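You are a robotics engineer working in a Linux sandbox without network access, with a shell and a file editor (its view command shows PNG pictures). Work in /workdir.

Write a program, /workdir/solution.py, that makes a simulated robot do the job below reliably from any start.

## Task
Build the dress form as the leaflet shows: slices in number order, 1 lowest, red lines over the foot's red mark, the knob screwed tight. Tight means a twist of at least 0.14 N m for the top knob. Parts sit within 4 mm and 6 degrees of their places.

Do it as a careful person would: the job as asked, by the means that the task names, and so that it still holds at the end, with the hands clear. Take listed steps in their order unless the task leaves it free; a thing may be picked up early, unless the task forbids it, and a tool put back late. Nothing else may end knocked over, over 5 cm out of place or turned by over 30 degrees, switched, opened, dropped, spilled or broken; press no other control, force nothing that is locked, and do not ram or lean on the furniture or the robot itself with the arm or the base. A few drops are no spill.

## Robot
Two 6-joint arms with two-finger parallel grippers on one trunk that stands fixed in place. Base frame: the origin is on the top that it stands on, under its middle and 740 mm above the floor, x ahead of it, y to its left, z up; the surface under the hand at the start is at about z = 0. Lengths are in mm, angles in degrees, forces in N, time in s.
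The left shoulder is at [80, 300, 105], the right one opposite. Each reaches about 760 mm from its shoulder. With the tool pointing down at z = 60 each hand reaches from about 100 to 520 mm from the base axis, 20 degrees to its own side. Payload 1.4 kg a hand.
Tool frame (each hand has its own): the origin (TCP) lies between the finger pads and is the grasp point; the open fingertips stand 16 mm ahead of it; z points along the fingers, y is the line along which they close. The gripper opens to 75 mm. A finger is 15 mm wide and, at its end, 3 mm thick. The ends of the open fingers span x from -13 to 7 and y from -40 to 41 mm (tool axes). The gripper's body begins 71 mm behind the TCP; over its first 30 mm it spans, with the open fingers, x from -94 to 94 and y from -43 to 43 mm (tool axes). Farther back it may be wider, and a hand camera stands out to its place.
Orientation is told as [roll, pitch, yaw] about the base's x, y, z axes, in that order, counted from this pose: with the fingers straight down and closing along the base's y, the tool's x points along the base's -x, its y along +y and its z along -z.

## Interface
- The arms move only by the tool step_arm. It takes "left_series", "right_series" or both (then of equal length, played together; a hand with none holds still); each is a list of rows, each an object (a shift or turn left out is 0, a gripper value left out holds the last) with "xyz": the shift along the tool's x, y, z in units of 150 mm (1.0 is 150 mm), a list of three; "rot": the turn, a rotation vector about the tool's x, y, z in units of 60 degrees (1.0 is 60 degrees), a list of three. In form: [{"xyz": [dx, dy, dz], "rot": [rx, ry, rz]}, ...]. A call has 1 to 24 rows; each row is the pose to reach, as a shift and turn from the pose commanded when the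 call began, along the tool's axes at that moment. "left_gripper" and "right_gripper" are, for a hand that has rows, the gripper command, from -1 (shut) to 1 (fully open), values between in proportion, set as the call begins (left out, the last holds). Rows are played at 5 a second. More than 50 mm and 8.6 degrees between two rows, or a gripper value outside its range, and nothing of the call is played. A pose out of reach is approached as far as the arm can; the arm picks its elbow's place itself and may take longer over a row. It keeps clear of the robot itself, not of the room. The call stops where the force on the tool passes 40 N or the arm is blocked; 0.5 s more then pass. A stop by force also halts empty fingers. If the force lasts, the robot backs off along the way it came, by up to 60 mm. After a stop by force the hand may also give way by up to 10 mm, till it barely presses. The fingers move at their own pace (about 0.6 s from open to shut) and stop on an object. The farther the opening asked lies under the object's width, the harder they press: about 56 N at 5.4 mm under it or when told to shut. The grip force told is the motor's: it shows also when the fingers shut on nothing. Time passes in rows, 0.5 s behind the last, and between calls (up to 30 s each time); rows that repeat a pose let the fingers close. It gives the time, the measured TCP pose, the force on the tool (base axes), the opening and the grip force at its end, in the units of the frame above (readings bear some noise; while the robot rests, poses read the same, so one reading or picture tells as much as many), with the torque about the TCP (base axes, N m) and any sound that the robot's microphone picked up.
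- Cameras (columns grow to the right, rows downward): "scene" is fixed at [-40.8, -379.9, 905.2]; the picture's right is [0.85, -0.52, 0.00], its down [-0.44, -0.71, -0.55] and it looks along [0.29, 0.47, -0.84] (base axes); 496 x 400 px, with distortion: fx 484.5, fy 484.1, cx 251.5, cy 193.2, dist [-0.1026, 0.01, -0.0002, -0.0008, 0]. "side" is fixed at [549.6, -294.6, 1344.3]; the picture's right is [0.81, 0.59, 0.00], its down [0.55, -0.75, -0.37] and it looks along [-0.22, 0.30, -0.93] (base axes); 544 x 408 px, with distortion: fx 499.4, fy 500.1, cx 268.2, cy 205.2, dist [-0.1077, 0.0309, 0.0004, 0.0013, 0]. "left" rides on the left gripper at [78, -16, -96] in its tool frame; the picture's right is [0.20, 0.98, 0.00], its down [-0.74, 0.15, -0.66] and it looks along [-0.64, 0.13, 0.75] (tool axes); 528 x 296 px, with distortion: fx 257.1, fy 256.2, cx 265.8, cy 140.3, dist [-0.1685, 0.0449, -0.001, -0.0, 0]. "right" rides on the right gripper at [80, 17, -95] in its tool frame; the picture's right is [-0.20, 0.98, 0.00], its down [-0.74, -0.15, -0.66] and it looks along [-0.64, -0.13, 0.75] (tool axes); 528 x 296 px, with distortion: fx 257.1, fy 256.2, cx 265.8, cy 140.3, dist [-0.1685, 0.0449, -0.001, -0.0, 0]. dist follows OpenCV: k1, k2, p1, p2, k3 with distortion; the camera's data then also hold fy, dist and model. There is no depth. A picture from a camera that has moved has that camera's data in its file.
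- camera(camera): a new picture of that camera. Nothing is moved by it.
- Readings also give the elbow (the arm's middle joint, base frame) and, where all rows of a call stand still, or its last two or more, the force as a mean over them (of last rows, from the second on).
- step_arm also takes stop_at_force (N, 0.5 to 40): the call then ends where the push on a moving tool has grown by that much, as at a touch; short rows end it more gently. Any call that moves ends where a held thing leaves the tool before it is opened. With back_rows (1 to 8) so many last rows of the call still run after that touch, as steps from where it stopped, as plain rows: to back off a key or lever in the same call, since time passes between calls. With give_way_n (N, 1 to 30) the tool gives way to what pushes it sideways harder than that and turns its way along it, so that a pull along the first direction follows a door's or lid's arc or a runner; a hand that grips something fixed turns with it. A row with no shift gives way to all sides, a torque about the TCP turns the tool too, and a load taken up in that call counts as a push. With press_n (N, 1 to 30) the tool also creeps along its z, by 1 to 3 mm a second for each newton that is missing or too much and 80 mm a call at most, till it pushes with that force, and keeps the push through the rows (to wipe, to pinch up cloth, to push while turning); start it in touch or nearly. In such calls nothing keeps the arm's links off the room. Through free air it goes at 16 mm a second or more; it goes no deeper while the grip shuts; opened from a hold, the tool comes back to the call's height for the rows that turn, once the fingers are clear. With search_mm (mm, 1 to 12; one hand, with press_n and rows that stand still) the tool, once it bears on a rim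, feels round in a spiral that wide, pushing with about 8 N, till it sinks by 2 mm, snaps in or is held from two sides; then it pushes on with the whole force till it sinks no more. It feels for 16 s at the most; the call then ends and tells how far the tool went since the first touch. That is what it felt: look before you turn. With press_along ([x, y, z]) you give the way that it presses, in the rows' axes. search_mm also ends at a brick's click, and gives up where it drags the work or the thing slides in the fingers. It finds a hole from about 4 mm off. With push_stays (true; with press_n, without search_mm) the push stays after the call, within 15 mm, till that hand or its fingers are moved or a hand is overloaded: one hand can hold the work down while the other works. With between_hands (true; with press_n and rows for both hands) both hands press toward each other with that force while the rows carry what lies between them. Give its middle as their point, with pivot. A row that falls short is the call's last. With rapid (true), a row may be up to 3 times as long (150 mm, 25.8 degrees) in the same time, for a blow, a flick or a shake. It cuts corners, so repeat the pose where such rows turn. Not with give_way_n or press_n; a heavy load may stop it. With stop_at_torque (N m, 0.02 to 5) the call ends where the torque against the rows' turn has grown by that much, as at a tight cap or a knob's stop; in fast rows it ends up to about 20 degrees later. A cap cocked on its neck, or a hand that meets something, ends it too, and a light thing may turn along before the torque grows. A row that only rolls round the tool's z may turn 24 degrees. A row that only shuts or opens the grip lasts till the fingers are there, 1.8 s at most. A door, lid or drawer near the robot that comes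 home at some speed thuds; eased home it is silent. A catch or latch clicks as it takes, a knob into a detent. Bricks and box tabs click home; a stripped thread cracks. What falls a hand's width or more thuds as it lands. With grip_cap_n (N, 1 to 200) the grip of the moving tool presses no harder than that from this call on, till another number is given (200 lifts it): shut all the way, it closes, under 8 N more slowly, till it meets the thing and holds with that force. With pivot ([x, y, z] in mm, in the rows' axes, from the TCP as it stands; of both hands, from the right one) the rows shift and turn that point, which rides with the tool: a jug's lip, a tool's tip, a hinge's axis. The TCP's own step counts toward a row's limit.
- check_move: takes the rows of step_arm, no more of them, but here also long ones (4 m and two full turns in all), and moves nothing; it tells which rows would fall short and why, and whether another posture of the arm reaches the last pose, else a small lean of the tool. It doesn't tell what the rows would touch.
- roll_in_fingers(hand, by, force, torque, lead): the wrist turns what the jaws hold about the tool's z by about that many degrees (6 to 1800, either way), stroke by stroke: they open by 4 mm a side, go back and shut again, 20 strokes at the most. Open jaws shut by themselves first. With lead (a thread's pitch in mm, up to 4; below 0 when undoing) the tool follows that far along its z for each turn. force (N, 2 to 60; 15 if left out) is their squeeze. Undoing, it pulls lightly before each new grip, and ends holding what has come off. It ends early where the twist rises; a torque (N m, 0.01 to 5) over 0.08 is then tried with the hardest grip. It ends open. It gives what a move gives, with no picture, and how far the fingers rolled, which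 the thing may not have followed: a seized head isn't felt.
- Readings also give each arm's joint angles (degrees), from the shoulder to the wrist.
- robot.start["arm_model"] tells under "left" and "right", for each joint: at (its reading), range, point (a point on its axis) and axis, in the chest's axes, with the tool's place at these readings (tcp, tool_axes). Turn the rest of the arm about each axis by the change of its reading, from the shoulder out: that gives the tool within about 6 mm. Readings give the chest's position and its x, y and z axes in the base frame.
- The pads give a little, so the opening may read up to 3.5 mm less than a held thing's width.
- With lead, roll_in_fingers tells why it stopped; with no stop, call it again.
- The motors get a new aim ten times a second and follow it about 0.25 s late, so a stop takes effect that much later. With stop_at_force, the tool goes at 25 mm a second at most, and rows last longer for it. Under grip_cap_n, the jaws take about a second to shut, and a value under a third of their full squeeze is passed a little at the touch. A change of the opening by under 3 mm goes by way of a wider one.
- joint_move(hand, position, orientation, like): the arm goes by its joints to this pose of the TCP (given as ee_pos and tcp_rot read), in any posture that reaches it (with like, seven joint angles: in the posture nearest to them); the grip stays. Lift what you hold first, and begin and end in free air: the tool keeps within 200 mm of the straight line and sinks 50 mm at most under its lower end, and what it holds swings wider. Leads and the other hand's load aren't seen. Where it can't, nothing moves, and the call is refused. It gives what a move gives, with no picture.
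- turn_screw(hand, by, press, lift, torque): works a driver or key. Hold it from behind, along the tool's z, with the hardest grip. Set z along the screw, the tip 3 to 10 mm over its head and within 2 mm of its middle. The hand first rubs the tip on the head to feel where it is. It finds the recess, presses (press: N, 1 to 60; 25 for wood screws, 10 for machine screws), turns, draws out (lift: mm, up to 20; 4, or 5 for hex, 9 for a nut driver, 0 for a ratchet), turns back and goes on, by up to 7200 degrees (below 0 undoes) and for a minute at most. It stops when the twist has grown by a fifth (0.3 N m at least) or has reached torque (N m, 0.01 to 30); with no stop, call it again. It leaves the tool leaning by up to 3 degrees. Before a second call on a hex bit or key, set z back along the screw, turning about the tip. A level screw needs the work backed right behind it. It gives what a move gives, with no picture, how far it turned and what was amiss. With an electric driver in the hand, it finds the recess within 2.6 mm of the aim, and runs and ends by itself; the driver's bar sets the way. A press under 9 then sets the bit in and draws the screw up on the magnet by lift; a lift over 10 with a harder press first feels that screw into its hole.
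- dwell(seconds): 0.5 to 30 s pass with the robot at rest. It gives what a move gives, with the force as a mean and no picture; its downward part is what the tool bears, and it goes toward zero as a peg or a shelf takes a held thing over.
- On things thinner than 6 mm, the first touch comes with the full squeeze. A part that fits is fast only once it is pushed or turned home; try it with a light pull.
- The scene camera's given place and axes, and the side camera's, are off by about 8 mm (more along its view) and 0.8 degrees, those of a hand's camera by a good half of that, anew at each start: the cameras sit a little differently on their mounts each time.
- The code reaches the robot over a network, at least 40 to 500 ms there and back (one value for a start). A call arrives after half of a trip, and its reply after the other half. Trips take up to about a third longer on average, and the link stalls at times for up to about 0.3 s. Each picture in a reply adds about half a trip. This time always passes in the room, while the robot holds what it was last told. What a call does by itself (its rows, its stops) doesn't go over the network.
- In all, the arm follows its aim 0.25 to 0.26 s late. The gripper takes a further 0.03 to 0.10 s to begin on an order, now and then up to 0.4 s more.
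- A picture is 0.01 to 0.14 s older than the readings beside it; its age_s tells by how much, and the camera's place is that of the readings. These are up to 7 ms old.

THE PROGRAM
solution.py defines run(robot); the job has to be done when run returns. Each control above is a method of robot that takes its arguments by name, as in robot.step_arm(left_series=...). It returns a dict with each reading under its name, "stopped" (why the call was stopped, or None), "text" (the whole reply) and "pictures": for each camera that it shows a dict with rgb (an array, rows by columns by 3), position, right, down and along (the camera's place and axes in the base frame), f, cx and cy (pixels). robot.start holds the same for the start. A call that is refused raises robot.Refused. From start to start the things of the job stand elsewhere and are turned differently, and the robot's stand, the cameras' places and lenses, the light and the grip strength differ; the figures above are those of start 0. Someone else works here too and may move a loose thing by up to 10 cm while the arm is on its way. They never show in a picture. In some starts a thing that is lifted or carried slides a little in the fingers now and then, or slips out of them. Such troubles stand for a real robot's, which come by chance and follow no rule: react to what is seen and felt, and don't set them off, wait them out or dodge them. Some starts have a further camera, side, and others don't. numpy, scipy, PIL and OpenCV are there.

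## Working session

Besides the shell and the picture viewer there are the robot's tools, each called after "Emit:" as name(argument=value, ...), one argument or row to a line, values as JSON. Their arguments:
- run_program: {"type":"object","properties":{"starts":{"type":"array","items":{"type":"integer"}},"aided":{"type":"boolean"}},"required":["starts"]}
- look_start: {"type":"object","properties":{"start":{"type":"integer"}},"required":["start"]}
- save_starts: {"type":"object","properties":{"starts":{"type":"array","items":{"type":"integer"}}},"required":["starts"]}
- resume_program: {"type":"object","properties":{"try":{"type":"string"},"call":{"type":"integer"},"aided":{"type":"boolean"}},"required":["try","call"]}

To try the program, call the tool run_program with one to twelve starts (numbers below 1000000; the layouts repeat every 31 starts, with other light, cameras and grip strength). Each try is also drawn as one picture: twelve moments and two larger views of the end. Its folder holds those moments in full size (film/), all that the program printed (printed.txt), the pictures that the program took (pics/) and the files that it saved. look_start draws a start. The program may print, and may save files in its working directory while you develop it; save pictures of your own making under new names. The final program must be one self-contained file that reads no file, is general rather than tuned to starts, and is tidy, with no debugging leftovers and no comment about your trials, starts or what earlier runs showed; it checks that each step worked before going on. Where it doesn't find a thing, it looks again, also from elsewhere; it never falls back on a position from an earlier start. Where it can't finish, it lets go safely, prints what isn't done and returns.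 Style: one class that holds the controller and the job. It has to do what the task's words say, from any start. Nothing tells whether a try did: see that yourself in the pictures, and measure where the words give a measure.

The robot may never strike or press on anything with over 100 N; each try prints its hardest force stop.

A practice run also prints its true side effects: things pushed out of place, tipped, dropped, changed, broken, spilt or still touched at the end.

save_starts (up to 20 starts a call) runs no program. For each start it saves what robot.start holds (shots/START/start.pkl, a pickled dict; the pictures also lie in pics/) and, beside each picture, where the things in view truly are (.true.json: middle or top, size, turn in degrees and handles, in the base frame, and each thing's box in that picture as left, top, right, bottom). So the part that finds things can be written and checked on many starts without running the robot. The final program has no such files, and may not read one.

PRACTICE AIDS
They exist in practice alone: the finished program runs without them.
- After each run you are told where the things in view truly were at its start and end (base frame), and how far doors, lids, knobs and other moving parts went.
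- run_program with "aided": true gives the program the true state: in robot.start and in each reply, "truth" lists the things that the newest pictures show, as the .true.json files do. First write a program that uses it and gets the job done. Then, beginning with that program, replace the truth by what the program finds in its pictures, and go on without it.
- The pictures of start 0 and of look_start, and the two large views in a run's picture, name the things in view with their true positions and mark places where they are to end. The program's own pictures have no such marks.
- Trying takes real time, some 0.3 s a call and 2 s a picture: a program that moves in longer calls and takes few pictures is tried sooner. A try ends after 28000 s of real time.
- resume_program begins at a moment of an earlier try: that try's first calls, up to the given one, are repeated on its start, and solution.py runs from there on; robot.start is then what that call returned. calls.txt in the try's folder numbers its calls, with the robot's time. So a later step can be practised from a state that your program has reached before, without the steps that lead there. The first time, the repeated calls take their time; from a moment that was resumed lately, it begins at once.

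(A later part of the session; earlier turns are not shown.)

```bash
cd /workdir; cat src/a_head.py src/ab_parts.py src/b_shapes.py
```

```text
"""Builds the dress form: stem, hem plate, slices 1 to 9, neck and collar go on the rod, then the knob.

Lengths are in mm and angles in degrees. The arms' readings are some millimetres and degrees off, so
a Kalman filter learns each arm's errors, together with the places of the parts, from the edges that
the hand cameras see. All planning is done in that corrected frame.
"""
import contextlib
import itertools
from types import SimpleNamespace

import cv2
import numpy as np
from scipy import ndimage
from scipy.spatial import cKDTree
from scipy.spatial.transform import Rotation

SIDE = {"left": 1, "right": -1}
JOINT_LOW = np.array([-148., -88, 2, -88, 2, -118])
JOINT_HIGH = np.array([173., 118, 175, 88, 178, 118])
FINGERS_DOWN = np.diag([-1., 1, -1])
WRIST_TO_TCP = np.array([44, 0, 166.3])
UP = np.array([0., 0, 1])
FULL_OPEN = 75.0
ROOM_CORNER, ROOM_SIZE, ROOM_CELL = np.array([-96., -600, 0]), np.array([864, 1504, 400]), 8

# Joint angles that keep an arm out of the way, and those from which its camera overlooks the table.
PARKED = np.array([-60., -30, 90, 60, 90, 0])
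SURVEY = np.array([
    [45, -10, 85, 76, 60, 100], [25, 5, 69, 76, 45, 95], [0, -12, 93, 76, 45, 105], [-25, 5, 73, 76, 40, 100],
    [-50, -10, 88, 76, 45, 95], [-75, 10, 68, 76, 40, 100], [-60, -5, 83, 76, 135, -105],
    [-40, 10, 65, 76, 135, -100], [-15, -10, 88, 76, 135, -100], [10, 5, 69, 76, 140, -95],
    [35, -5, 83, 76, 135, -105], [55, 10, 66, 76, 135, -100]], float)

# Spread of an arm's unknown errors, in the order of the filter's state.
ARM_ERRORS = np.concatenate([
    [0.8, 0.8, 0.8, 3.5, 3.5, 3.5],         # joint offsets
    [4.0, 4.0, 4.0, 0.5, 0.5, 0.5],         # camera mount: shift, turn
    [5.0, 5.0, 5.0, 0.7, 1.0, 0.01],        # arm base: shift, turn
    [0.01, 0.1, 0.1, 1.0, 1.0, 1.0],        # sag per N m of gravity load
    [0.12, 0.05, 0.05, 0.05, 0.05, 0.1],    # play, to the side of the last motion
    [0.01, 0.05, 0.05, 0.15, 0.15, 0.15],   # play, to the side of the gravity load
    [0.06, 0.05, 0.05, 0.1, 0.1, 0.1],      # what is left over, which holds only near one posture
])

# The hand as balls in the tool frame: x, y, z, radius. The fingers' y counts from the pad outward.
FINGER_BALLS = np.array([[4.5, 1.5, 13.5, 3], [-0.5, 1.5, 13.5, 3], [3, 3, 6, 4.5], [-4, 2, 6, 4], [1, 4, -4, 6.5],
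                         [-10, 3, -4, 5.5], [-3, 7, -20, 11], [-22, 5, -22, 10], [-6, 13, -45, 19],
                         [-36, 13, -50, 19], [-60, 13, -62, 15]])
BODY_BALLS = np.array([[x, y, -78, 19] for x in (-7, -36, -65) for y in (-30, 0, 30)]
                      + [[-84, 0, -92, 19]] + [[-44, 0, z, 35] for z in (-110, -140, -170, -200)], float)
CAMERA_BALLS = np.array([[5, -6, -121, 11], [25, -9, -120, 11], [45, -12, -119, 11], [65, -15, -117, 11],
                         [91, -18, -110, 20]], float)


class Trouble(Exception):
    """A step did not work."""


def rot(axis, angle):
    """Rotation matrices about x, y or z (axis 0, 1 or 2) for an array of angles."""
    angle = np.radians(angle)
    i, j = (axis + 1) % 3, (axis + 2) % 3
    matrix = np.zeros(np.shape(angle) + (3, 3))
    matrix[..., axis, axis] = 1
    matrix[..., i, i] = matrix[..., j, j] = np.cos(angle)
    matrix[..., j, i] = np.sin(angle)
    matrix[..., i, j] = -np.sin(angle)
    return matrix


def from_rotvec(vector):
    return Rotation.from_rotvec(vector, degrees=True).as_matrix()


def to_rotvec(matrix):
    return Rotation.from_matrix(matrix).as_rotvec(degrees=True)


def apply(matrix, vector):
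    return (matrix @ np.asarray(vector, float)[..., None])[..., 0]


def inverse(matrix):
    return np.swapaxes(matrix, -1, -2)


def wrap(angle):
    return (angle + 180) % 360 - 180


def length(vector):
    return np.linalg.norm(vector, axis=-1)


def unit(vector):
    return vector / (length(vector)[..., None] + 1e-12)


def bearing(vector):
    return np.degrees(np.arctan2(vector[..., 1], vector[..., 0]))


def hand_axes(heading, tilt):
    """Tool axes with a level closing line and the fingers tilted from straight down toward the heading."""
    return rot(2, heading) @ rot(1, -np.asarray(tilt)) @ FINGERS_DOWN




SLICES = [f"slice {number}" for number in range(1, 10)]
PARTS = ["stem", "hem plate"] + SLICES + ["neck", "collar", "knob"]
THINGS = ["foot"] + PARTS

# Turned things: radius and height along the outline, from the lower rim to the top's hole or middle.
PROFILES = {
    "foot": [(52, 0), (53.3, 8), (52.7, 12.2), (19.8, 13), (17, 20), (0.1, 20)],
    "stem": [(16, 0), (16, 4), (11.7, 9.2), (13, 15.8), (11.8, 24.9), (15.6, 25.9), (16, 32), (5.8, 32)],
    "hem plate": [(26.5, 0), (26.6, 9), (5.9, 9)],
    "neck": [(12.9, 0), (13.1, 18), (5.8, 18)],
    "collar": [(14.6, 0), (14.7, 9), (6, 9)],
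    "knob": [(11.5, 0), (12.7, 17.5), (11, 20.4), (3.7, 25.9), (0.1, 27)],
}
# The square rod: half width and height.
ROD = [(4, 20), (4, 233), (2.5, 238), (2.5, 249), (1.5, 250)]
ROD_TOP = 250.0
FOOT_MARK = [(-9.7, -27.6, 13.3), (9.7, -27.6, 13.3), (0, -51.2, 13.3)]

# The torso at every half slice, from below: half length, depth to the red line's side, depth behind.
TORSO = np.array([
    (40.9, 25.4, 27.5), (42.5, 26.7, 28.8), (43.1, 27.1, 29.7), (42.2, 27.1, 28.6), (41.2, 26.5, 28.4),
    (38.3, 25.2, 25.5), (35.1, 24.0, 23.1), (31.7, 21.8, 20.8), (29.5, 20.8, 19.7), (30.3, 21.5, 19.7),
    (31.4, 23.0, 20.7), (33.2, 26.7, 22.0), (35.5, 30.0, 22.6), (37.1, 29.0, 23.4), (38.5, 28.0, 24.3),
    (41.5, 24.2, 23.2), (43.6, 20.3, 22.3), (38.3, 17.6, 19.6), (25.2, 15.6, 16.9)])
TORSO_ROUNDNESS = 2.4
SLICE_HEIGHT = 17.0
SLICE_HOLE = 4.3

# The pen strokes of the numbers 1 to 9, which stand on both ends of a slice's top.
NUMBERS = [
    [[(-4.7, 5.2), (-0.2, 6.8), (-0.2, -6.3)], [(-4.3, -6.3), (4.5, -6.3)]],
    [[(-4.8, 3.3), (-3.8, 5.7), (-0.4, 6.7), (2.9, 5.7), (3.8, 3), (2.6, 0.5), (-3.2, -3.7), (-4.8, -6.3),
      (4.2, -6.3)]],
    [[(-4.3, 4), (-3.2, 6.2), (-0.2, 6.8), (2.8, 6), (3.8, 3.7), (2.3, 1.2), (-1, 0.5), (2.7, -0.2), (4.2, -2.8),
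      (3, -5.5), (-0.2, -6.3), (-3.3, -5.7), (-4.7, -3.3)]],
    [[(2.2, -6.3), (2.2, 6.8), (-4.8, -3), (4.8, -3)]],
    [[(3.7, 6.7), (-3.5, 6.7), (-4, 0.5), (0, 1.7), (3.2, 0.3), (4.3, -2.5), (3, -5.5), (-0.2, -6.3), (-3.2, -5.7),
      (-4.5, -3.8)]],
    [[(0.2, 3.3), (-1.8, 4.7), (-4.1, 3.5), (-5.1, -0.2), (-4.1, -3.5), (-2, -4.5), (0, -3.5), (0.7, -1.3),
      (-0.1, 0.7), (-2, 1.3), (-4.6, -0.2)], [(4, -3.8), (4, -4.3)]],
    [[(-4.5, 6.7), (4.3, 6.7), (1, 1.2), (-1, -3.3), (-1.5, -6.3)]],
    [[(0, 0.5), (3, 1.3), (4, 3.7), (3, 6), (0, 6.7), (-3, 6), (-4, 3.7), (-3, 1.3), (3.2, -0.5), (4.3, -3.2),
      (3.2, -5.8), (0, -6.5), (-3.2, -5.8), (-4.3, -3.2), (-3.2, -0.5), (0, 0.5)]],
    [[(0.3, 0.3), (-2.5, -1.3), (-4.7, -0.5), (-5.3, 1.7), (-4.5, 3.8), (-2.5, 4.7), (-0.3, 3.7), (0.5, 0.3),
      (-0.3, -3.2), (-2.5, -4.3), (-4.8, -3.2)], [(3.7, -3.5), (3.7, -4)]],
]

# A finger's sections along the tool's z: z, x of the near and the far side, inner and outer y of the near side.
FINGER = np.array([(-60, 8.5, -52, 1.4, 24), (-55.1, 8.6, -45.5, 2, 24), (-13.7, 8.7, -25.8, 0.2, 6.7),
                   (14.1, 7.6, -5.3, -0.1, 2.3)])

# Grips: how far over a part's base the fingertips end, the way in, and the tilts from straight down to try.
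TIP_HEIGHTS = {"stem": 8.0, "hem plate": 1.0, "collar": 1.0}
FOOT_GRIP_HEIGHT = 215.0
APPROACH = 60.0
ROD_TILTS = np.array([32., 35, 38, 41, 44])
TABLE_TILTS = np.array([-10., 0, 10, 20, 28, 35, 42])


class DressFormBuilder:
    """Finds the parts, plans the arms' moves and builds the dress form."""

    def __init__(self, robot):
        self.robot = robot
        self.reading = dict(robot.start)
        self.random = np.random.default_rng(0)
        self.way = {hand: np.zeros(6) for hand in SIDE}
        self.aim = {hand: self.joints(hand) for hand in SIDE}
        self.aim_lost = set()
        self.shapes = self.make_shapes()
        self.patterns = self.make_patterns()
        self.held = {hand: None for hand in SIDE}
        self.stacked = []
        self.known = set()
        self.builder = self.table = self.room = None
        self.start_filter()

    # ---------------------------------------------------------------- shapes

    @staticmethod
    def mesh(rings, marks=()):
        """Faces and edges of a body given by counter-clockwise rings from below, and the edges of its marks.

        An edge has two ends, two normals, and a kind: smooth (0), sharp (1) or dark on its left (2).
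        """
        steps = np.ceil(length(np.diff(rings, axis=0)).max(1) / 4).astype(int)
        rings = np.concatenate([rings[:1] * [0, 0, 1]] + [np.linspace(low, high, count, endpoint=False)
                                                          for low, high, count in zip(rings, rings[1:], steps)]
                               + [rings[-1:], rings[-1:] * 0 + rings[-1].mean(0) - 0.01 * UP])
        ahead = np.roll(rings, -1, 1)
        faces = np.stack([rings[:-1], ahead[:-1], ahead[1:], rings[1:]], 2)
        normals = unit(np.cross(faces[:, :, 2] - faces[:, :, 0], faces[:, :, 3] - faces[:, :, 1]))
        edges = np.concatenate([np.stack([rings[1:-1], ahead[1:-1], normals[:-1], normals[1:]], 2),
                                np.stack([rings[1:-2], rings[2:-1], np.roll(normals, 1, 1)[1:-1], normals[1:-1]], 2)])
        kinds = ((edges[:, :, 2] * edges[:, :, 3]).sum(-1) < 0.7).astype(int)
        kinds[len(rings) - 3] = 1
        drawn = [np.stack([mark, np.roll(mark, -1, 0), 0 * mark + UP, 0 * mark + UP], 1) for mark in marks]
        return SimpleNamespace(faces=faces.reshape(-1, 4, 3), normals=normals.reshape(-1, 3),
                               edges=np.concatenate([edges.reshape(-1, 4, 3)] + drawn),
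                               kinds=np.concatenate([kinds.ravel(), np.full(sum(map(len, marks)), 2)]),
                               height=rings[..., 2].max(), radius=length(rings[..., :2]).max())

    @staticmethod
    def torso_ring(size):
        angle = np.radians(np.arange(0, 360, 6))
        circle = np.stack([np.cos(angle), np.sin(angle)], -1)
        oval = circle / ((np.abs(circle) ** TORSO_ROUNDNESS).sum(-1, keepdims=True)) ** (1 / TORSO_ROUNDNESS)
        return oval * np.where(oval < 0, size[:2], size[::2])

    @staticmethod
    def ink(number):
        """The marks on a slice's top at 10 pixels a mm, y growing with the row: 1 black, 2 red."""
        half_length, front, _ = TORSO[2 * number]
        image = np.zeros((1001, 1001), np.uint8)
        for end, stroke in itertools.product((-1, 1), NUMBERS[number - 1]):
            line = 500 + 10 * (np.array(stroke) + [end * (half_length + SLICE_HOLE) / 2, 0])
            cv2.polylines(image, [np.round(line).astype(np.int32)], False, 1, 15 if number in (6, 9) else 20)
        hole = round(10 * SLICE_HOLE)
        image[500 - hole:501 + hole, 500 - hole:501 + hole] = 1
        image[500 - round(10 * front):410, 487:514] = 2
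        return image

    def make_shapes(self):
        def level(ring, height):
            return np.c_[ring, np.full(len(ring), height)]

        shapes = {}
        for name, profile in PROFILES.items():
            circle = rot(2, np.arange(0, 360, 5 if name == "foot" else 10))[:, :2, 0]
            corners = np.array(FOOT_MARK, float)
            marks = [np.linspace(corners, np.roll(corners, -1, 0), 17)[1:-1].swapaxes(0, 1).reshape(-1, 3)]
            shapes[name] = self.mesh(np.array([level(radius * circle, z) for radius, z in profile]),
                                     marks if name == "foot" else ())
        for number, name in enumerate(SLICES, 1):
            sizes = np.vander(np.linspace(0, 2, 5), 3) @ np.polyfit(range(3), TORSO[2 * number - 2:2 * number + 1], 2)
            rings = [level(self.torso_ring(size), z) for size, z in zip(sizes, np.linspace(0, SLICE_HEIGHT, 5))]
            outlines = cv2.findContours(self.ink(number), cv2.RETR_LIST, cv2.CHAIN_APPROX_NONE)[0]
            marks = [level(outline[::-14, 0] / 10 - 50, SLICE_HEIGHT) for outline in outlines]
            shapes[name] = self.mesh(np.array(rings + [rings[-1] * [0.05, 0.05, 1]]), marks)
            shapes[name].kinds[length(shapes[name].edges[:, 0, :2]) < 3] = 0
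        square = np.array([(1, 1), (-1, 1), (-1, -1), (1, -1)])
        shapes["rod"] = self.mesh(np.array([level(half * square, z - ROD_TOP) for half, z in ROD]))
        for side in (1, -1):
            shapes["finger", side] = self.mesh(np.array([
                level(np.array([(near, inner), (near, outer), (far, outer), (far, 0)])[::side] * [1, side], z)
                for z, near, far, inner, outer in FINGER]))
            shapes["finger", side].kinds[:] = 0
        return shapes

    @staticmethod
    def markings(colour):
        """Fine detail in brightness and in redness, from a view from above at 1.5 mm a pixel."""
        tone = np.log(colour + 0.08)
        tone = np.dstack([tone[..., 1], 1.5 * (tone[..., 0] - tone[..., 1])])
        return np.tanh(8 * (cv2.GaussianBlur(tone, (0, 0), 0.5) - cv2.GaussianBlur(tone, (0, 0), 2)))

    def make_patterns(self):
        """Each slice's markings at every 5 degrees of yaw, and the weight of each pixel."""
        patterns, weights = [], []
        for number in range(1, 10):
            top, counted = (cv2.fillPoly(np.zeros((1001, 1001), np.uint8),
                                         [np.int32(500.5 + 10 * self.torso_ring(size))], 1)
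                            for size in (TORSO[2 * number], np.maximum(TORSO[2 * number], [34, 19, 19]) - 2))
            colours = np.float32([(0.72, 0.62, 0.48), (0.9, 0.8, 0.62), (0.25, 0.22, 0.18), (0.8, 0.2, 0.15)])
            image = cv2.GaussianBlur(np.dstack([colours[top + self.ink(number)], counted]), (0, 0), 11)
            for yaw in range(0, 360, 5):
                turn = 15 * rot(2, -yaw)[:2, :2]
                small = cv2.warpAffine(image, np.c_[turn, 500 - turn @ [32, 32]], (65, 65),
                                       flags=cv2.WARP_INVERSE_MAP, borderMode=cv2.BORDER_REPLICATE)
                weights.append(np.repeat(small[..., 3].ravel(), 2))
                pattern = self.markings(small[..., :3]).ravel()
                patterns.append(pattern * weights[-1] / np.sqrt(pattern ** 2 @ weights[-1]))
        return np.array(patterns), np.array(weights)
```

```bash
cd /workdir; cat src/c_arm.py
```

```text
    # ---------------------------------------------------------------- kinematics

    @staticmethod
    def chain(hand, q):
        """Nominal TCP, tool axes, joint centres (shoulder to wrist) and wrist link axes at joint angles q."""
        side = SIDE[hand]
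        plane = rot(2, -side * q[..., 0])
        shoulder = np.array([60, 300 * side, 105]) + apply(plane, [20, 0, 0])
        elbow = shoulder + apply(plane @ rot(1, q[..., 1]), [0, 0, 264])
        fourth = elbow + apply(plane @ rot(1, q[..., 1] + q[..., 2] - 90), [245, 0, 60])
        link = plane @ rot(1, q[..., 1] + q[..., 2] + q[..., 3] - 180)
        wrist = fourth + apply(link, [0, 0, -74])
        axes = link @ rot(0, side * (q[..., 4] - 90)) @ rot(2, side * q[..., 5]) @ FINGERS_DOWN
        return wrist + apply(axes, WRIST_TO_TCP), axes, (shoulder, elbow, fourth, wrist), link

    @staticmethod
    def nominal_joints(hand, point, axes):
        """Joint angles of the nominal arm for a pose; a pose too far away gets an elbow beyond its range."""
        side = SIDE[hand]
        wrist = point - apply(axes, WRIST_TO_TCP) - [60, 300 * side, 105]
        plane = bearing(wrist)
        turn = rot(2, -plane) @ axes @ FINGERS_DOWN
        pitch = np.arctan2(turn[..., 0, 2], turn[..., 2, 2])
        out = length(wrist[..., :2]) - 20 + 74 * np.sin(pitch)
        up = wrist[..., 2] + 74 * np.cos(pitch)
        span = np.hypot(out, up)
        upper = np.arctan2(out, up) - np.arccos(np.clip((span ** 2 + 6071) / (528 * span), -1, 1))
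        fore = np.degrees(np.arctan2(60, 245) - np.arctan2(up - 264 * np.cos(upper), out - 264 * np.sin(upper)))
        upper = np.degrees(upper)
        return np.stack([-side * plane, upper, wrap(fore - upper) + 90 - 90 * (span > 513),
                         wrap(np.degrees(pitch) - fore + 90),
                         90 + side * np.degrees(np.arcsin(np.clip(-turn[..., 1, 2], -1, 1))),
                         side * np.degrees(np.arctan2(turn[..., 1, 0], turn[..., 1, 1]))], -1)

    def gravity_load(self, hand, q):
        """Rough torque of the arm's own weight about each joint, in N m."""
        side = SIDE[hand]
        point, axes, (shoulder, elbow, fourth, wrist), link = self.chain(hand, q)
        masses = [(1.4, (shoulder + elbow) / 2), (1.0, (elbow + fourth) / 2), (0.45, fourth), (0.4, wrist),
                  (0.9, point + apply(axes, [-35, 0, -90]))]
        joints = [(shoulder, link[..., 1], 0), (elbow, link[..., 1], 1), (fourth, link[..., 1], 3),
                  (wrist, side * link[..., 0], 4), (wrist, -side * axes[..., 2], 4)]
        loads = [np.zeros(q.shape[:-1])]
        for centre, axis, first in joints:
            lever = sum(mass * (place - centre) for mass, place in masses[first:])
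            loads.append(9.81e-3 * (lever[..., 0] * axis[..., 1] - lever[..., 1] * axis[..., 0]))
        return np.stack(loads, -1)

    def joint_errors(self, hand, q, errors, way=0):
        load = self.gravity_load(hand, q)
        return (errors[..., :6] + errors[..., 18:24] * load + errors[..., 24:30] * way
                + errors[..., 30:36] * np.tanh(load / 0.1) + errors[..., 36:42])

    def true_chain(self, hand, q, errors=None, way=0):
        """Like chain, but where the arm truly is when its joints read q."""
        errors = self.errors(hand) if errors is None else errors
        point, axes, centres, link = self.chain(hand, q + self.joint_errors(hand, q, errors, way))
        base, lean = np.array([60, 300 * SIDE[hand], 0]), from_rotvec(errors[..., 15:18])
        point, *centres = [base + errors[..., 12:15] + apply(lean, p - base) for p in (point, *centres)]
        return point, lean @ axes, centres, lean @ link

    def joints_for(self, hand, point, axes):
        """The joint readings at which the tool truly has this pose."""
        errors = self.errors(hand)
        base, lean = np.array([60, 300 * SIDE[hand], 0]), from_rotvec(errors[15:18])
        q = self.nominal_joints(hand, base + apply(lean.T, point - base - errors[12:15]), lean.T @ axes)
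        return q - self.joint_errors(hand, q - errors[:6], errors)

    def joint_room(self, hand, q):
        """Degrees left to the nearest limit, of the readings or of the true angles."""
        true = q + self.joint_errors(hand, q, self.errors(hand))
        return np.minimum(np.minimum(q, true) - JOINT_LOW, JOINT_HIGH - np.maximum(q, true)).min(-1)

    def read_pose(self, hand):
        turn = Rotation.from_euler("xyz", self.reading[hand + "_tcp_rot"], degrees=True).as_matrix()
        return np.array(self.reading[hand + "_ee_pos"], float), turn @ FINGERS_DOWN

    def joints(self, hand):
        return self.nominal_joints(hand, *self.read_pose(hand))

    def pose(self, hand):
        return self.true_chain(hand, self.joints(hand), way=self.way[hand])[:2]

    def opening(self, hand):
        return self.reading[hand + "_grip_width"]

    # ---------------------------------------------------------------- clearance and routes

    def balls(self, hand, q, opening, load=None):
        """Centres and radii of balls round the arm: fingers and load first, then hand, wrist and links."""
        point, axes, (shoulder, elbow, fourth, wrist), link = self.true_chain(hand, q)
        finger = FINGER_BALLS + [0, opening / 2, 0, 0]
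        local = [finger, finger * [1, -1, 1, 1], CAMERA_BALLS * [1, SIDE[hand], 1, 1], BODY_BALLS]
        local = np.vstack(local if load is None else [load] + local)
        links = [(wrist + apply(link, [55, 0, 0]), 40), (fourth + apply(link, [55, 0, -30]), 38), (fourth, 48)]
        links += [(elbow + (fourth - elbow) * part, 42) for part in (0.8, 0.6, 0.4, 0.2)]
        links += [(shoulder + (elbow - shoulder) * part, 60 if part == 1 else 42) for part in (1, 0.8, 0.6, 0.4, 0.2)]
        centres = np.concatenate([point[..., None, :] + local[:, :3] @ inverse(axes),
                                  np.stack([centre for centre, _ in links], -2)], -2)
        return centres, np.concatenate([local[:, 3], [radius for _, radius in links]])

    def clearance(self, hand, q, opening, load=None, skip=(), low=False, other_at=None):
        """Least gap between the arm and all else. With low, fingertips and load may come down to the table."""
        centres, radii = self.balls(hand, q, opening, load)
        tips = np.arange(len(radii)) < 2 * len(FINGER_BALLS) + (0 if load is None else len(load))
        gap = centres[..., 2] - radii + 100 * (low & tips)
        posts = self.posts(skip)
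        across = np.maximum(length(centres[..., None, :2] - posts[:, :2]) - posts[:, 2], 0)
        above = np.maximum(centres[..., None, 2] - posts[:, 3], 0)
        to_posts = np.hypot(across, above) - radii[:, None]
        to_posts[..., -9:, 0 if hand == "left" else 1] = np.inf
        gap = np.minimum(gap, to_posts.min(-1))
        cells = np.moveaxis((centres - ROOM_CORNER) / ROOM_CELL, -1, 0)
        gap = np.minimum(gap, ndimage.map_coordinates(self.room, cells, order=1, mode="nearest") - radii)
        other = self.other(hand)
        far, far_radii = self.balls(other, self.joints(other) if other_at is None else other_at, FULL_OPEN)
        big = far_radii > 18
        to_other = (length(centres[..., None, :] - far[big]) - far_radii[big]).min(-1) - radii - 25
        to_self = (length(centres[..., :-9, None, :] - centres[..., None, -5:, :]) - radii[-5:]).min(-1) - radii[:-9]
        return np.minimum(np.minimum(gap, to_other).min(-1), to_self.min(-1) - 5)

    def margin(self, hand, points, axes, opening, skip=()):
        """The least room, in mm or half degrees, along paths of poses (the last axis), the other arm parked."""
        q = self.joints_for(hand, points, axes)
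        margin = np.array(2 * (self.joint_room(hand, q).min(-1) - 2))
        reached = q[margin > 0]
        gaps = [self.clearance(hand, reached[first:first + 200], opening, None, skip, True, PARKED).min(-1)
                for first in range(0, len(reached), 200)]
        margin[margin > 0] = np.minimum(margin[margin > 0], np.concatenate(gaps + [[]]))
        return margin

    def route(self, hand, goal, opening, load=None):
        """Joint-space corners of a free way to the goal, found by two random trees; None if there is none."""
        start = self.joints(hand)
        gaps = self.clearance(hand, np.array([start, goal]), opening, load)
        weight = np.array([7, 8, 6, 4, 3.5, 2.2])

        def free(a, b):
            path = np.linspace(a, b, int(length((b - a) * weight) / 12) + 2)
            wanted = np.minimum(gaps[0] - 2 + 0.15 * length((path - start) * weight),
                                gaps[1] - 2 + 0.15 * length((path - goal) * weight))
            return bool((self.clearance(hand, path, opening, load) > np.minimum(wanted, 22)).all())

        if free(start, goal):
            return [goal]
        trees = [[[start]], [[goal]]]
        for attempt in range(1500):
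            grown, met = trees[attempt % 2], trees[1 - attempt % 2]
            aim = start + (goal - start) * self.random.random() + self.random.normal(0, [20, 25, 25, 30, 25, 30])
            aim = np.clip(aim, JOINT_LOW + 12, JOINT_HIGH - 12)
            branch = min(grown, key=lambda way: length((way[-1] - aim) * weight))
            aim = branch[-1] + (aim - branch[-1]) * min(1, 250 / length((aim - branch[-1]) * weight))
            if not free(branch[-1], aim):
                continue
            grown.append(branch + [aim])
            partner = min(met, key=lambda way: length((way[-1] - aim) * weight))
            if free(aim, partner[-1]):
                corners = (grown[-1] + partner[::-1])[::1 - 2 * (attempt % 2)]
                short, at = [], 0
                while at < len(corners) - 1:
                    at = next(k for k in range(len(corners) - 1, at, -1) if k == at + 1 or free(corners[at], corners[k]))
                    short.append(corners[at])
                return short
        return None

    # ---------------------------------------------------------------- moving

    def note(self, reply):
        """Takes in a reply's readings and keeps track of the way that each joint last turned."""
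        before = {hand: self.joints(hand) for hand in SIDE}
        self.reading.update(reply)
        for hand in SIDE:
            self.way[hand] = np.clip(self.way[hand] + (self.joints(hand) - before[hand]) / 0.12, -1, 1)
        return reply

    def play(self, hand, path, opening=None, **options):
        """Commands joint readings, one a row. Tells whether the arm got to the end without a stop."""
        path = np.atleast_2d(path)
        for first in range(0, len(path), 24):
            part = path[first:first + 24]
            here, here_axes = self.chain(hand, self.aim[hand])[:2]
            points, axes = self.chain(hand, part)[:2]
            rows = [{"xyz": (shift / 150).tolist(), "rot": (turn / 60).tolist()}
                    for shift, turn in zip((points - here) @ here_axes, to_rotvec(here_axes.T @ axes))]
            grip = {} if opening is None else {hand + "_gripper": float(np.clip(opening / 37.5 - 1, -1, 1))}
            reply = self.note(self.robot.step_arm(**{hand + "_series": rows}, **grip, **options))
            if reply["stopped"] or any("out of reach" in key for key in reply):
                self.aim[hand] = self.joints(hand)
                self.aim_lost.add(hand)
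                return False
            self.aim[hand] = part[-1]
            if len(part) > 1:
                last_step = part[-1] - part[-2]
                self.way[hand] = np.where(np.abs(last_step) > 0.3, np.sign(last_step), self.way[hand])
        return True

    def rows_between(self, hand, start, goal, stride):
        """Joint readings from start to goal, the tool moving by at most stride and 7 degrees a row."""
        fine = np.linspace(start, goal, 30)
        points, axes = self.chain(hand, fine)[:2]
        turns = length(to_rotvec(inverse(axes[:-1]) @ axes[1:]))
        count = 29 * max(length(np.diff(points, axis=0)).max() / stride, turns.max() / 7, np.abs(goal - start).max() / 290)
        return np.linspace(start, goal, int(count) + 2)[1:]

    def travel(self, hand, goal, opening=None):
        """Goes to joint readings through free air."""
        for _ in range(3):
            load = self.load_balls(hand)
            corners = self.route(hand, goal, max(self.opening(hand), opening or 0), load)
            if corners is None:
                break
            corners = [self.aim[hand]] + corners
            path = [self.rows_between(hand, a, b, 42 if load is None else 30) for a, b in zip(corners, corners[1:])]
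            arrived = self.play(hand, np.vstack(path), opening)
            self.feel_load(hand)
            if arrived:
                if hand in self.aim_lost:
                    self.renew_aim(hand)
                return
        raise Trouble(f"the {hand} arm found no free way")

    def renew_aim(self, hand):
        """After a stop the commanded pose is known only roughly; a joint move sets it outright."""
        point, axes = self.chain(hand, self.aim[hand])[:2]
        angles = Rotation.from_matrix(axes @ FINGERS_DOWN).as_euler("xyz", degrees=True)
        with contextlib.suppress(self.robot.Refused):
            self.note(self.robot.joint_move(hand=hand, position=point.tolist(), orientation=angles.tolist(),
                                            like=list(self.reading[hand + "_joint angles"])))
            self.aim_lost.discard(hand)

    def slide(self, hand, point, axes=None, stride=15, lag=0.6, **options):
        """Moves the tool along a straight line, the command leading each joint by its lag, up to so many degrees."""
        here, here_axes = self.pose(hand)
        turn = np.zeros(3) if axes is None else to_rotvec(here_axes.T @ axes)
        count = int(max(length(point - here) / stride, length(turn) / 5)) + 1
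        parts = np.arange(count + 1)[:, None] / count
        path = self.joints_for(hand, here + parts * (point - here), here_axes @ from_rotvec(parts * turn))
        path += self.joints(hand) - path[0]
        if self.joint_room(hand, path[1:]).min() < -1.5:
            raise Trouble(f"a pose is out of the {hand} arm's reach")
        step = path[-1] - path[max(count - 3, 0)]
        way = np.sign(step) * (np.abs(step) > 0.03)
        lead = np.clip(self.aim[hand] - path[0], -lag, lag)
        lead += way * np.clip(0.15 - way * lead, 0, 0.35)
        first = self.rows_between(hand, self.aim[hand], path[1] + lead, 40)
        arrived = self.play(hand, np.vstack([first, path[2:] + lead]), **options)
        self.feel_load(hand)
        return arrived

    def settle(self, hand, point, axes, within=0.5, lag=1.0):
        """Corrects the pose until friction leaves no more than a small error."""
        for _ in range(4):
            here, here_axes = self.pose(hand)
            if length(point - here) < within and length(to_rotvec(here_axes.T @ axes)) < 0.8:
                break
            self.slide(hand, point, axes, lag=lag)

    def grip(self, hand, opening, force=200):
        """Sets the fingers, the arm at rest, and waits for them."""
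        self.play(hand, [self.aim[hand]] * (4 if force == 200 else 6), opening, grip_cap_n=force)

    def rise(self, hand, height):
        """Lifts the tool straight up, tilting it outward no more than the arm needs."""
        here, axes = self.pose(hand)
        radial = rot(2, self.radial(hand, here))
        leans = radial @ rot(1, -np.arange(70.0)) @ radial.T @ axes
        path = [self.aim[hand]]
        for z in np.linspace(here[2], height, int((height - here[2]) / 20) + 2)[1:]:
            q = self.joints_for(hand, np.r_[here[:2], z], leans)
            goal = q[np.argmax(np.minimum(self.joint_room(hand, q), 10))]
            path.extend(self.rows_between(hand, path[-1], goal, 30))
        self.play(hand, path[1:])

    def use(self, hand):
        """Gets the other arm out of this one's way."""
        if length(self.aim[self.other(hand)] - PARKED) > 3:
            self.travel(self.other(hand), PARKED)

    @staticmethod
    def radial(hand, point):
        return bearing(point[..., :2] - [60, 300 * SIDE[hand]])

    @staticmethod
    def other(hand):
        return "left" if hand == "right" else "right"
```

```bash
cd /workdir; cat src/d_see.py
```

```text
    # ---------------------------------------------------------------- the filter

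    def start_filter(self):
        """The state holds both arms' errors, then x, y and yaw of each thing."""
        count = len(ARM_ERRORS)
        self.slots = {hand: np.arange(count) + count * k for k, hand in enumerate(SIDE)}
        self.slots.update({name: np.arange(3) + 2 * count + 3 * k for k, name in enumerate(THINGS)})
        self.state = np.zeros(2 * count + 3 * len(THINGS))
        self.spread = np.eye(len(self.state))
        self.mount, self.posture = {}, {}
        for hand in SIDE:
            point, axes = self.read_pose(hand)
            place, turn = self.given_pose(self.reading["pictures"][hand])
            self.mount[hand] = (place - point) @ axes, axes.T @ turn
            self.posture[hand] = self.joints(hand)
            # The readings are about right near the rest pose, so the base's shift offsets the joints' there.
            q = self.nominal_joints(hand, np.array([400, 300 * SIDE[hand], 120]), FINGERS_DOWN)
            mix = np.diag(ARM_ERRORS)
            mix[12:15, :6] = (self.chain(hand, q)[0] - self.chain(hand, q + np.diag(ARM_ERRORS[:6]))[0]).T
            self.spread[np.ix_(self.slots[hand], self.slots[hand])] = mix @ mix.T

    def errors(self, hand):
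        return self.state[self.slots[hand]]

    def place(self, name):
        """Where a thing's base is, and its axes."""
        x, y, yaw = self.state[self.slots[name]]
        return np.array([x, y, 0]), rot(2, yaw)

    def put(self, name, place, doubt):
        """Gives a thing a new x, y and yaw, good to so many mm and degrees."""
        slots = self.slots[name]
        self.state[slots] = place
        self.spread[slots] = self.spread[:, slots] = 0
        self.spread[slots, slots] = np.square(doubt)
        self.known.add(name)

    def fade(self, hand, q):
        """Forgets the errors that held only near the arm's last posture."""
        slots = self.slots[hand][-6:]
        kept = np.exp(-length(q - self.posture[hand]) / 40)
        self.posture[hand] = q
        self.state[slots] *= kept
        self.spread[slots] *= kept
        self.spread[:, slots] *= kept
        self.spread[slots, slots] += (1 - kept ** 2) * ARM_ERRORS[-6:] ** 2

    def camera_mount(self, hand, errors=None):
        errors = self.errors(hand) if errors is None else errors
        place, turn = self.mount[hand]
        return place + errors[..., 6:9], from_rotvec(errors[..., 9:12]) @ turn

    def camera_pose(self, view, errors=None):
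        point, axes = self.true_chain(view.hand, view.q, errors, view.way)[:2]
        place, turn = self.camera_mount(view.hand, errors)
        return point + apply(axes, place), axes @ turn

    def relative(self, view, name):
        """Pose of a thing or of the tool in the camera's frame, and how it changes with the state."""
        on_foot = name in ["tool", "rod"] + self.stacked
        slots = np.r_[self.slots[view.hand], self.slots["foot" if on_foot else name]]
        states = self.state[slots] + 1e-3 * np.eye(len(slots) + 1, len(slots), -1)
        if name == "tool":
            camera, turn = self.camera_mount(view.hand, states[:, :-3])
            points, axes = apply(inverse(turn), -camera), inverse(turn)
        else:
            height = ROD_TOP if name == "rod" else self.seat(name) if on_foot else 0
            camera, turn = self.camera_pose(view, states[:, :-3])
            points = apply(inverse(turn), states[:, -3:] * [1, 1, 0] + height * UP - camera)
            axes = inverse(turn) @ rot(2, states[:, -1])
        jacobian = np.zeros((6, len(self.state)))
        jacobian[:, slots] = 1e3 * np.c_[points[1:] - points[0], to_rotvec(axes[1:] @ axes[0].T)].T
        return points[0], axes[0], jacobian

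    def learn(self, jacobian, found, floor):
        """Kalman update with a fit's information; floor is the spread that no count of edges can beat."""
        shared = self.spread @ jacobian.T
        gain = shared @ np.linalg.inv(np.eye(6) + found.information @ (jacobian @ shared + floor))
        self.state += gain @ found.pull
        self.spread -= gain @ found.information @ shared.T
        self.spread = (self.spread + self.spread.T) / 2

    # ---------------------------------------------------------------- pictures

    @staticmethod
    def given_pose(picture):
        turn = Rotation.from_matrix(np.array([picture["right"], picture["down"], picture["along"]]).T)
        return np.array(picture["position"], float), turn.as_matrix()

    @staticmethod
    def project(view, points):
        """Pixels of points in the camera's frame; those far out of sight land far outside the picture."""
        lens = view.picture
        k1, k2, p1, p2, k3 = lens["dist"]
        x, y = np.moveaxis(np.clip(points[..., :2] / np.maximum(points[..., 2:], 1), -2, 2), -1, 0)
        r = x * x + y * y
        bend = 1 + np.minimum(r, 2.2) * (k1 + np.minimum(r, 2.2) * (k2 + r * k3))
        return np.stack([lens["f"] * (x * bend + 2 * p1 * x * y + p2 * (r + 2 * x * x)) + lens["cx"],
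                         lens["fy"] * (y * bend + p1 * (r + 2 * y * y) + 2 * p2 * x * y) + lens["cy"]], -1)

    @staticmethod
    def sample(image, pixels, outside=0):
        grid = pixels.reshape(-1, pixels.shape[-2], 2).astype(np.float32)
        values = cv2.remap(image, grid, None, cv2.INTER_LINEAR, borderValue=(outside,) * 4)
        return values.reshape(pixels.shape[:-1] + image.shape[2:])

    def look(self, hand):
        """A new picture of a hand's camera, with its edge directions and the depth of the hand in it."""
        picture = self.robot.camera(camera=hand)["pictures"][hand]
        place, turn = self.given_pose(picture)
        axes = turn @ self.mount[hand][1].T
        view = SimpleNamespace(hand=hand, picture=picture, way=self.way[hand].copy(), opening=self.opening(hand),
                               q=self.nominal_joints(hand, place - axes @ self.mount[hand][0], axes),
                               light=picture["rgb"].astype(np.float32) / 255)
        tone = cv2.GaussianBlur(np.log(view.light + 0.08), (0, 0), 0.7)
        dy, dx = np.gradient(tone, axis=(0, 1))
        power = (dx * dx + dy * dy).mean(-1) + 0.018 ** 2
        view.directions = np.dstack([(dx * dx - dy * dy).mean(-1) / power, 2 * (dx * dy).mean(-1) / power,
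                                     dx.mean(-1) / np.sqrt(power), dy.mean(-1) / np.sqrt(power)])
        view.hand_depth = np.full(power.shape, 1e4, np.float32)
        view.hand_depth[-62:, 85:450] = 1
        point, axes, _ = self.relative(view, "tool")
        self.draw(view, view.hand_depth, self.fingers(view.opening), point, axes)
        view.finger_depth, held = view.hand_depth.copy(), self.held[hand]
        if held:
            self.draw(view, view.hand_depth, self.shapes[held.name], held.point, held.axes)
        return view

    def fingers(self, opening):
        return self.joined([(self.shapes["finger", side], [0, side * opening / 2, 0]) for side in (1, -1)])

    @staticmethod
    def joined(pieces):
        """One shape out of shapes and their shifts."""
        ends = np.array([1, 1, 0, 0])[:, None]
        return SimpleNamespace(faces=np.concatenate([shape.faces + shift for shape, shift in pieces]),
                               normals=np.concatenate([shape.normals for shape, _ in pieces]),
                               edges=np.concatenate([shape.edges + ends * shift for shape, shift in pieces]),
                               kinds=np.concatenate([shape.kinds for shape, _ in pieces]))

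    def draw(self, view, depth, shape, point, axes):
        """Enters a shape, posed in the camera's frame, in a depth map."""
        faces = point + shape.faces @ axes.T
        faces = faces[((shape.normals @ axes.T * faces[:, 0]).sum(-1) < 0) & (faces[..., 2].min(1) > 15)]
        far = faces[..., 2].max(1)
        corners = np.round(8 * self.project(view, faces)).astype(np.int32)
        layer = np.full_like(depth, 1e4)
        for face in np.argsort(-far):
            cv2.fillConvexPoly(layer, corners[face], float(far[face]), cv2.LINE_8, 3)
        return np.minimum(depth, layer, out=depth)

    def visible_edges(self, view, shape, point, axes, cover):
        """The edges in sight: pixel, direction across, weight, whether dark on that side, motion with the pose."""
        edges = shape.edges @ axes.T
        facing = (edges[:, 2:] * (point + edges[:, :1])).sum(-1) < 0
        shown = (facing[:, 0] != facing[:, 1]) | (facing[:, 0] & (shape.kinds > 0))
        ends, marked = point + edges[shown, :2], shape.kinds[shown] == 2
        middle = ends.mean(1)
        pixels = self.project(view, middle)
        run = np.diff(self.project(view, ends), axis=1)[:, 0]
        own = cv2.dilate(self.draw(view, np.full_like(cover, 1e4), shape, point, axes), np.ones((3, 3)))
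        depth = np.minimum(own, cv2.erode(cover, np.ones((5, 5)), borderValue=0))
        column, row = np.clip(np.round(pixels), 0, np.array(depth.shape[::-1]) - 1).astype(int).T
        seen = (depth[row, column] > middle[:, 2] - 1) & (middle[:, 2] > 30)
        steps = np.concatenate([np.broadcast_to(np.eye(3), (len(middle), 3, 3)),
                                np.radians(np.cross(np.eye(3), (middle - point)[:, None]))], 1)
        motion = (self.project(view, middle[:, None] + 0.01 * steps) - pixels[:, None]) / 0.01
        weight = np.minimum(length(run) / 3, 1.5)
        return SimpleNamespace(pixels=pixels[seen], across=unit(run[seen, ::-1] * [1, -1]), weight=weight[seen],
                               marked=marked[seen], motion=motion[seen], share=weight[seen].sum() / (weight.sum() + 1))

    def agreement(self, view, edges, changes):
        """How well the picture's edges follow these after each change of pose, from about 0 to 1."""
        x, y = edges.across.T
        wanted = np.where(edges.marked, [0 * x, 0 * x, -x, -y], [x * x - y * y, 2 * x * y, 0 * x, 0 * x]) * edges.weight
        found = self.sample(view.directions, edges.pixels + np.tensordot(changes, edges.motion, (1, 1)))
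        return found.reshape(len(changes), -1) @ wanted.T.ravel().astype(np.float32) / edges.weight.sum()

    def edge_offsets(self, view, edges, change, reach):
        """For each edge, how far across it the picture has one, and how clear that is."""
        steps = np.arange(-8, 8.1, 0.5)
        expected = (change @ edges.motion)
        lines = (edges.pixels + expected)[:, None] + steps[:, None] * edges.across[:, None]
        along = (edges.across[:, ::-1] * [1, -1])[:, None]
        light = sum(self.sample(view.light, lines + k * along) for k in (-1, 0, 1)) / 3
        slope = ndimage.gaussian_filter1d(light, 1.2, axis=1, order=1) * 2
        size = length(slope)
        contrast = size / (length(light) + 0.15)
        peak = (size >= np.roll(size, 1, 1)) & (size > np.roll(size, -1, 1)) & (np.abs(steps) < 7)
        peak &= ~edges.marked[:, None] | (slope.sum(-1) < 0)
        clear = peak * contrast ** 2 / (contrast ** 2 + 0.025 ** 2)
        best = np.clip(np.argmax(clear * np.exp(-(steps / reach) ** 2 / 2), 1), 1, len(steps) - 2)
        rows = np.arange(len(best))
        before, top, after = (size[rows, best + k] for k in (-1, 0, 1))
        fine = np.clip((after - before) / (2 * (2 * top - before - after) + 1e-9), -0.5, 0.5)
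        return steps[best] + fine / 2 + (expected * edges.across).sum(-1), clear[rows, best]

    def fit(self, view, shape, point, axes, spread, cover):
        """Moves a shape onto the picture's edges, from a pose with this spread. None if too little is in sight.

        The result has the pose, a score, and the picture's information and pull on a change of the given pose.
        """
        def edges_at(change):
            return self.visible_edges(view, shape, point + change[:3], from_rotvec(change[3:]) @ axes, cover)

        edges = edges_at(np.zeros(6))
        if edges.weight.sum() < 8:
            return None
        spread = spread + 1e-4 * np.eye(6)
        root, stiffness = np.linalg.cholesky(spread), np.linalg.inv(spread)
        tries = np.zeros((1, 6))
        for scale in (1.3, 0.4, 0.15):
            tries = np.vstack([tries, (tries[:, None] + scale * self.random.normal(size=(1, 500 // len(tries), 6)))
                              .reshape(-1, 6)])
            tries = tries[np.argsort(0.004 * (tries ** 2).sum(-1) - self.agreement(view, edges, tries @ root.T))[:8]]
        change = root @ tries[0]
        for reach in (2.0, 1.3, 1.0):
            edges = edges_at(change)
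            if edges.weight.sum() < 8:
                return None
            lever = apply(edges.motion, edges.across)
            offsets, clear = self.edge_offsets(view, edges, np.zeros(6), reach)
            offsets += lever @ change
            for _ in range(4):
                match = clear / (1 + ((offsets - lever @ change) / (0.6 * reach)) ** 2)
                weight = edges.weight * match / 0.6 ** 2
                information, pull = lever.T * weight @ lever, lever.T @ (weight * offsets)
                change = np.linalg.solve(information + stiffness, pull)
        return SimpleNamespace(point=point + change[:3], axes=from_rotvec(change[3:]) @ axes, change=change,
                               information=information, pull=pull, share=edges.share, edges=edges,
                               score=np.average(match, weights=edges.weight),
                               agreement=self.agreement(view, edges, np.zeros((1, 6)))[0])
```

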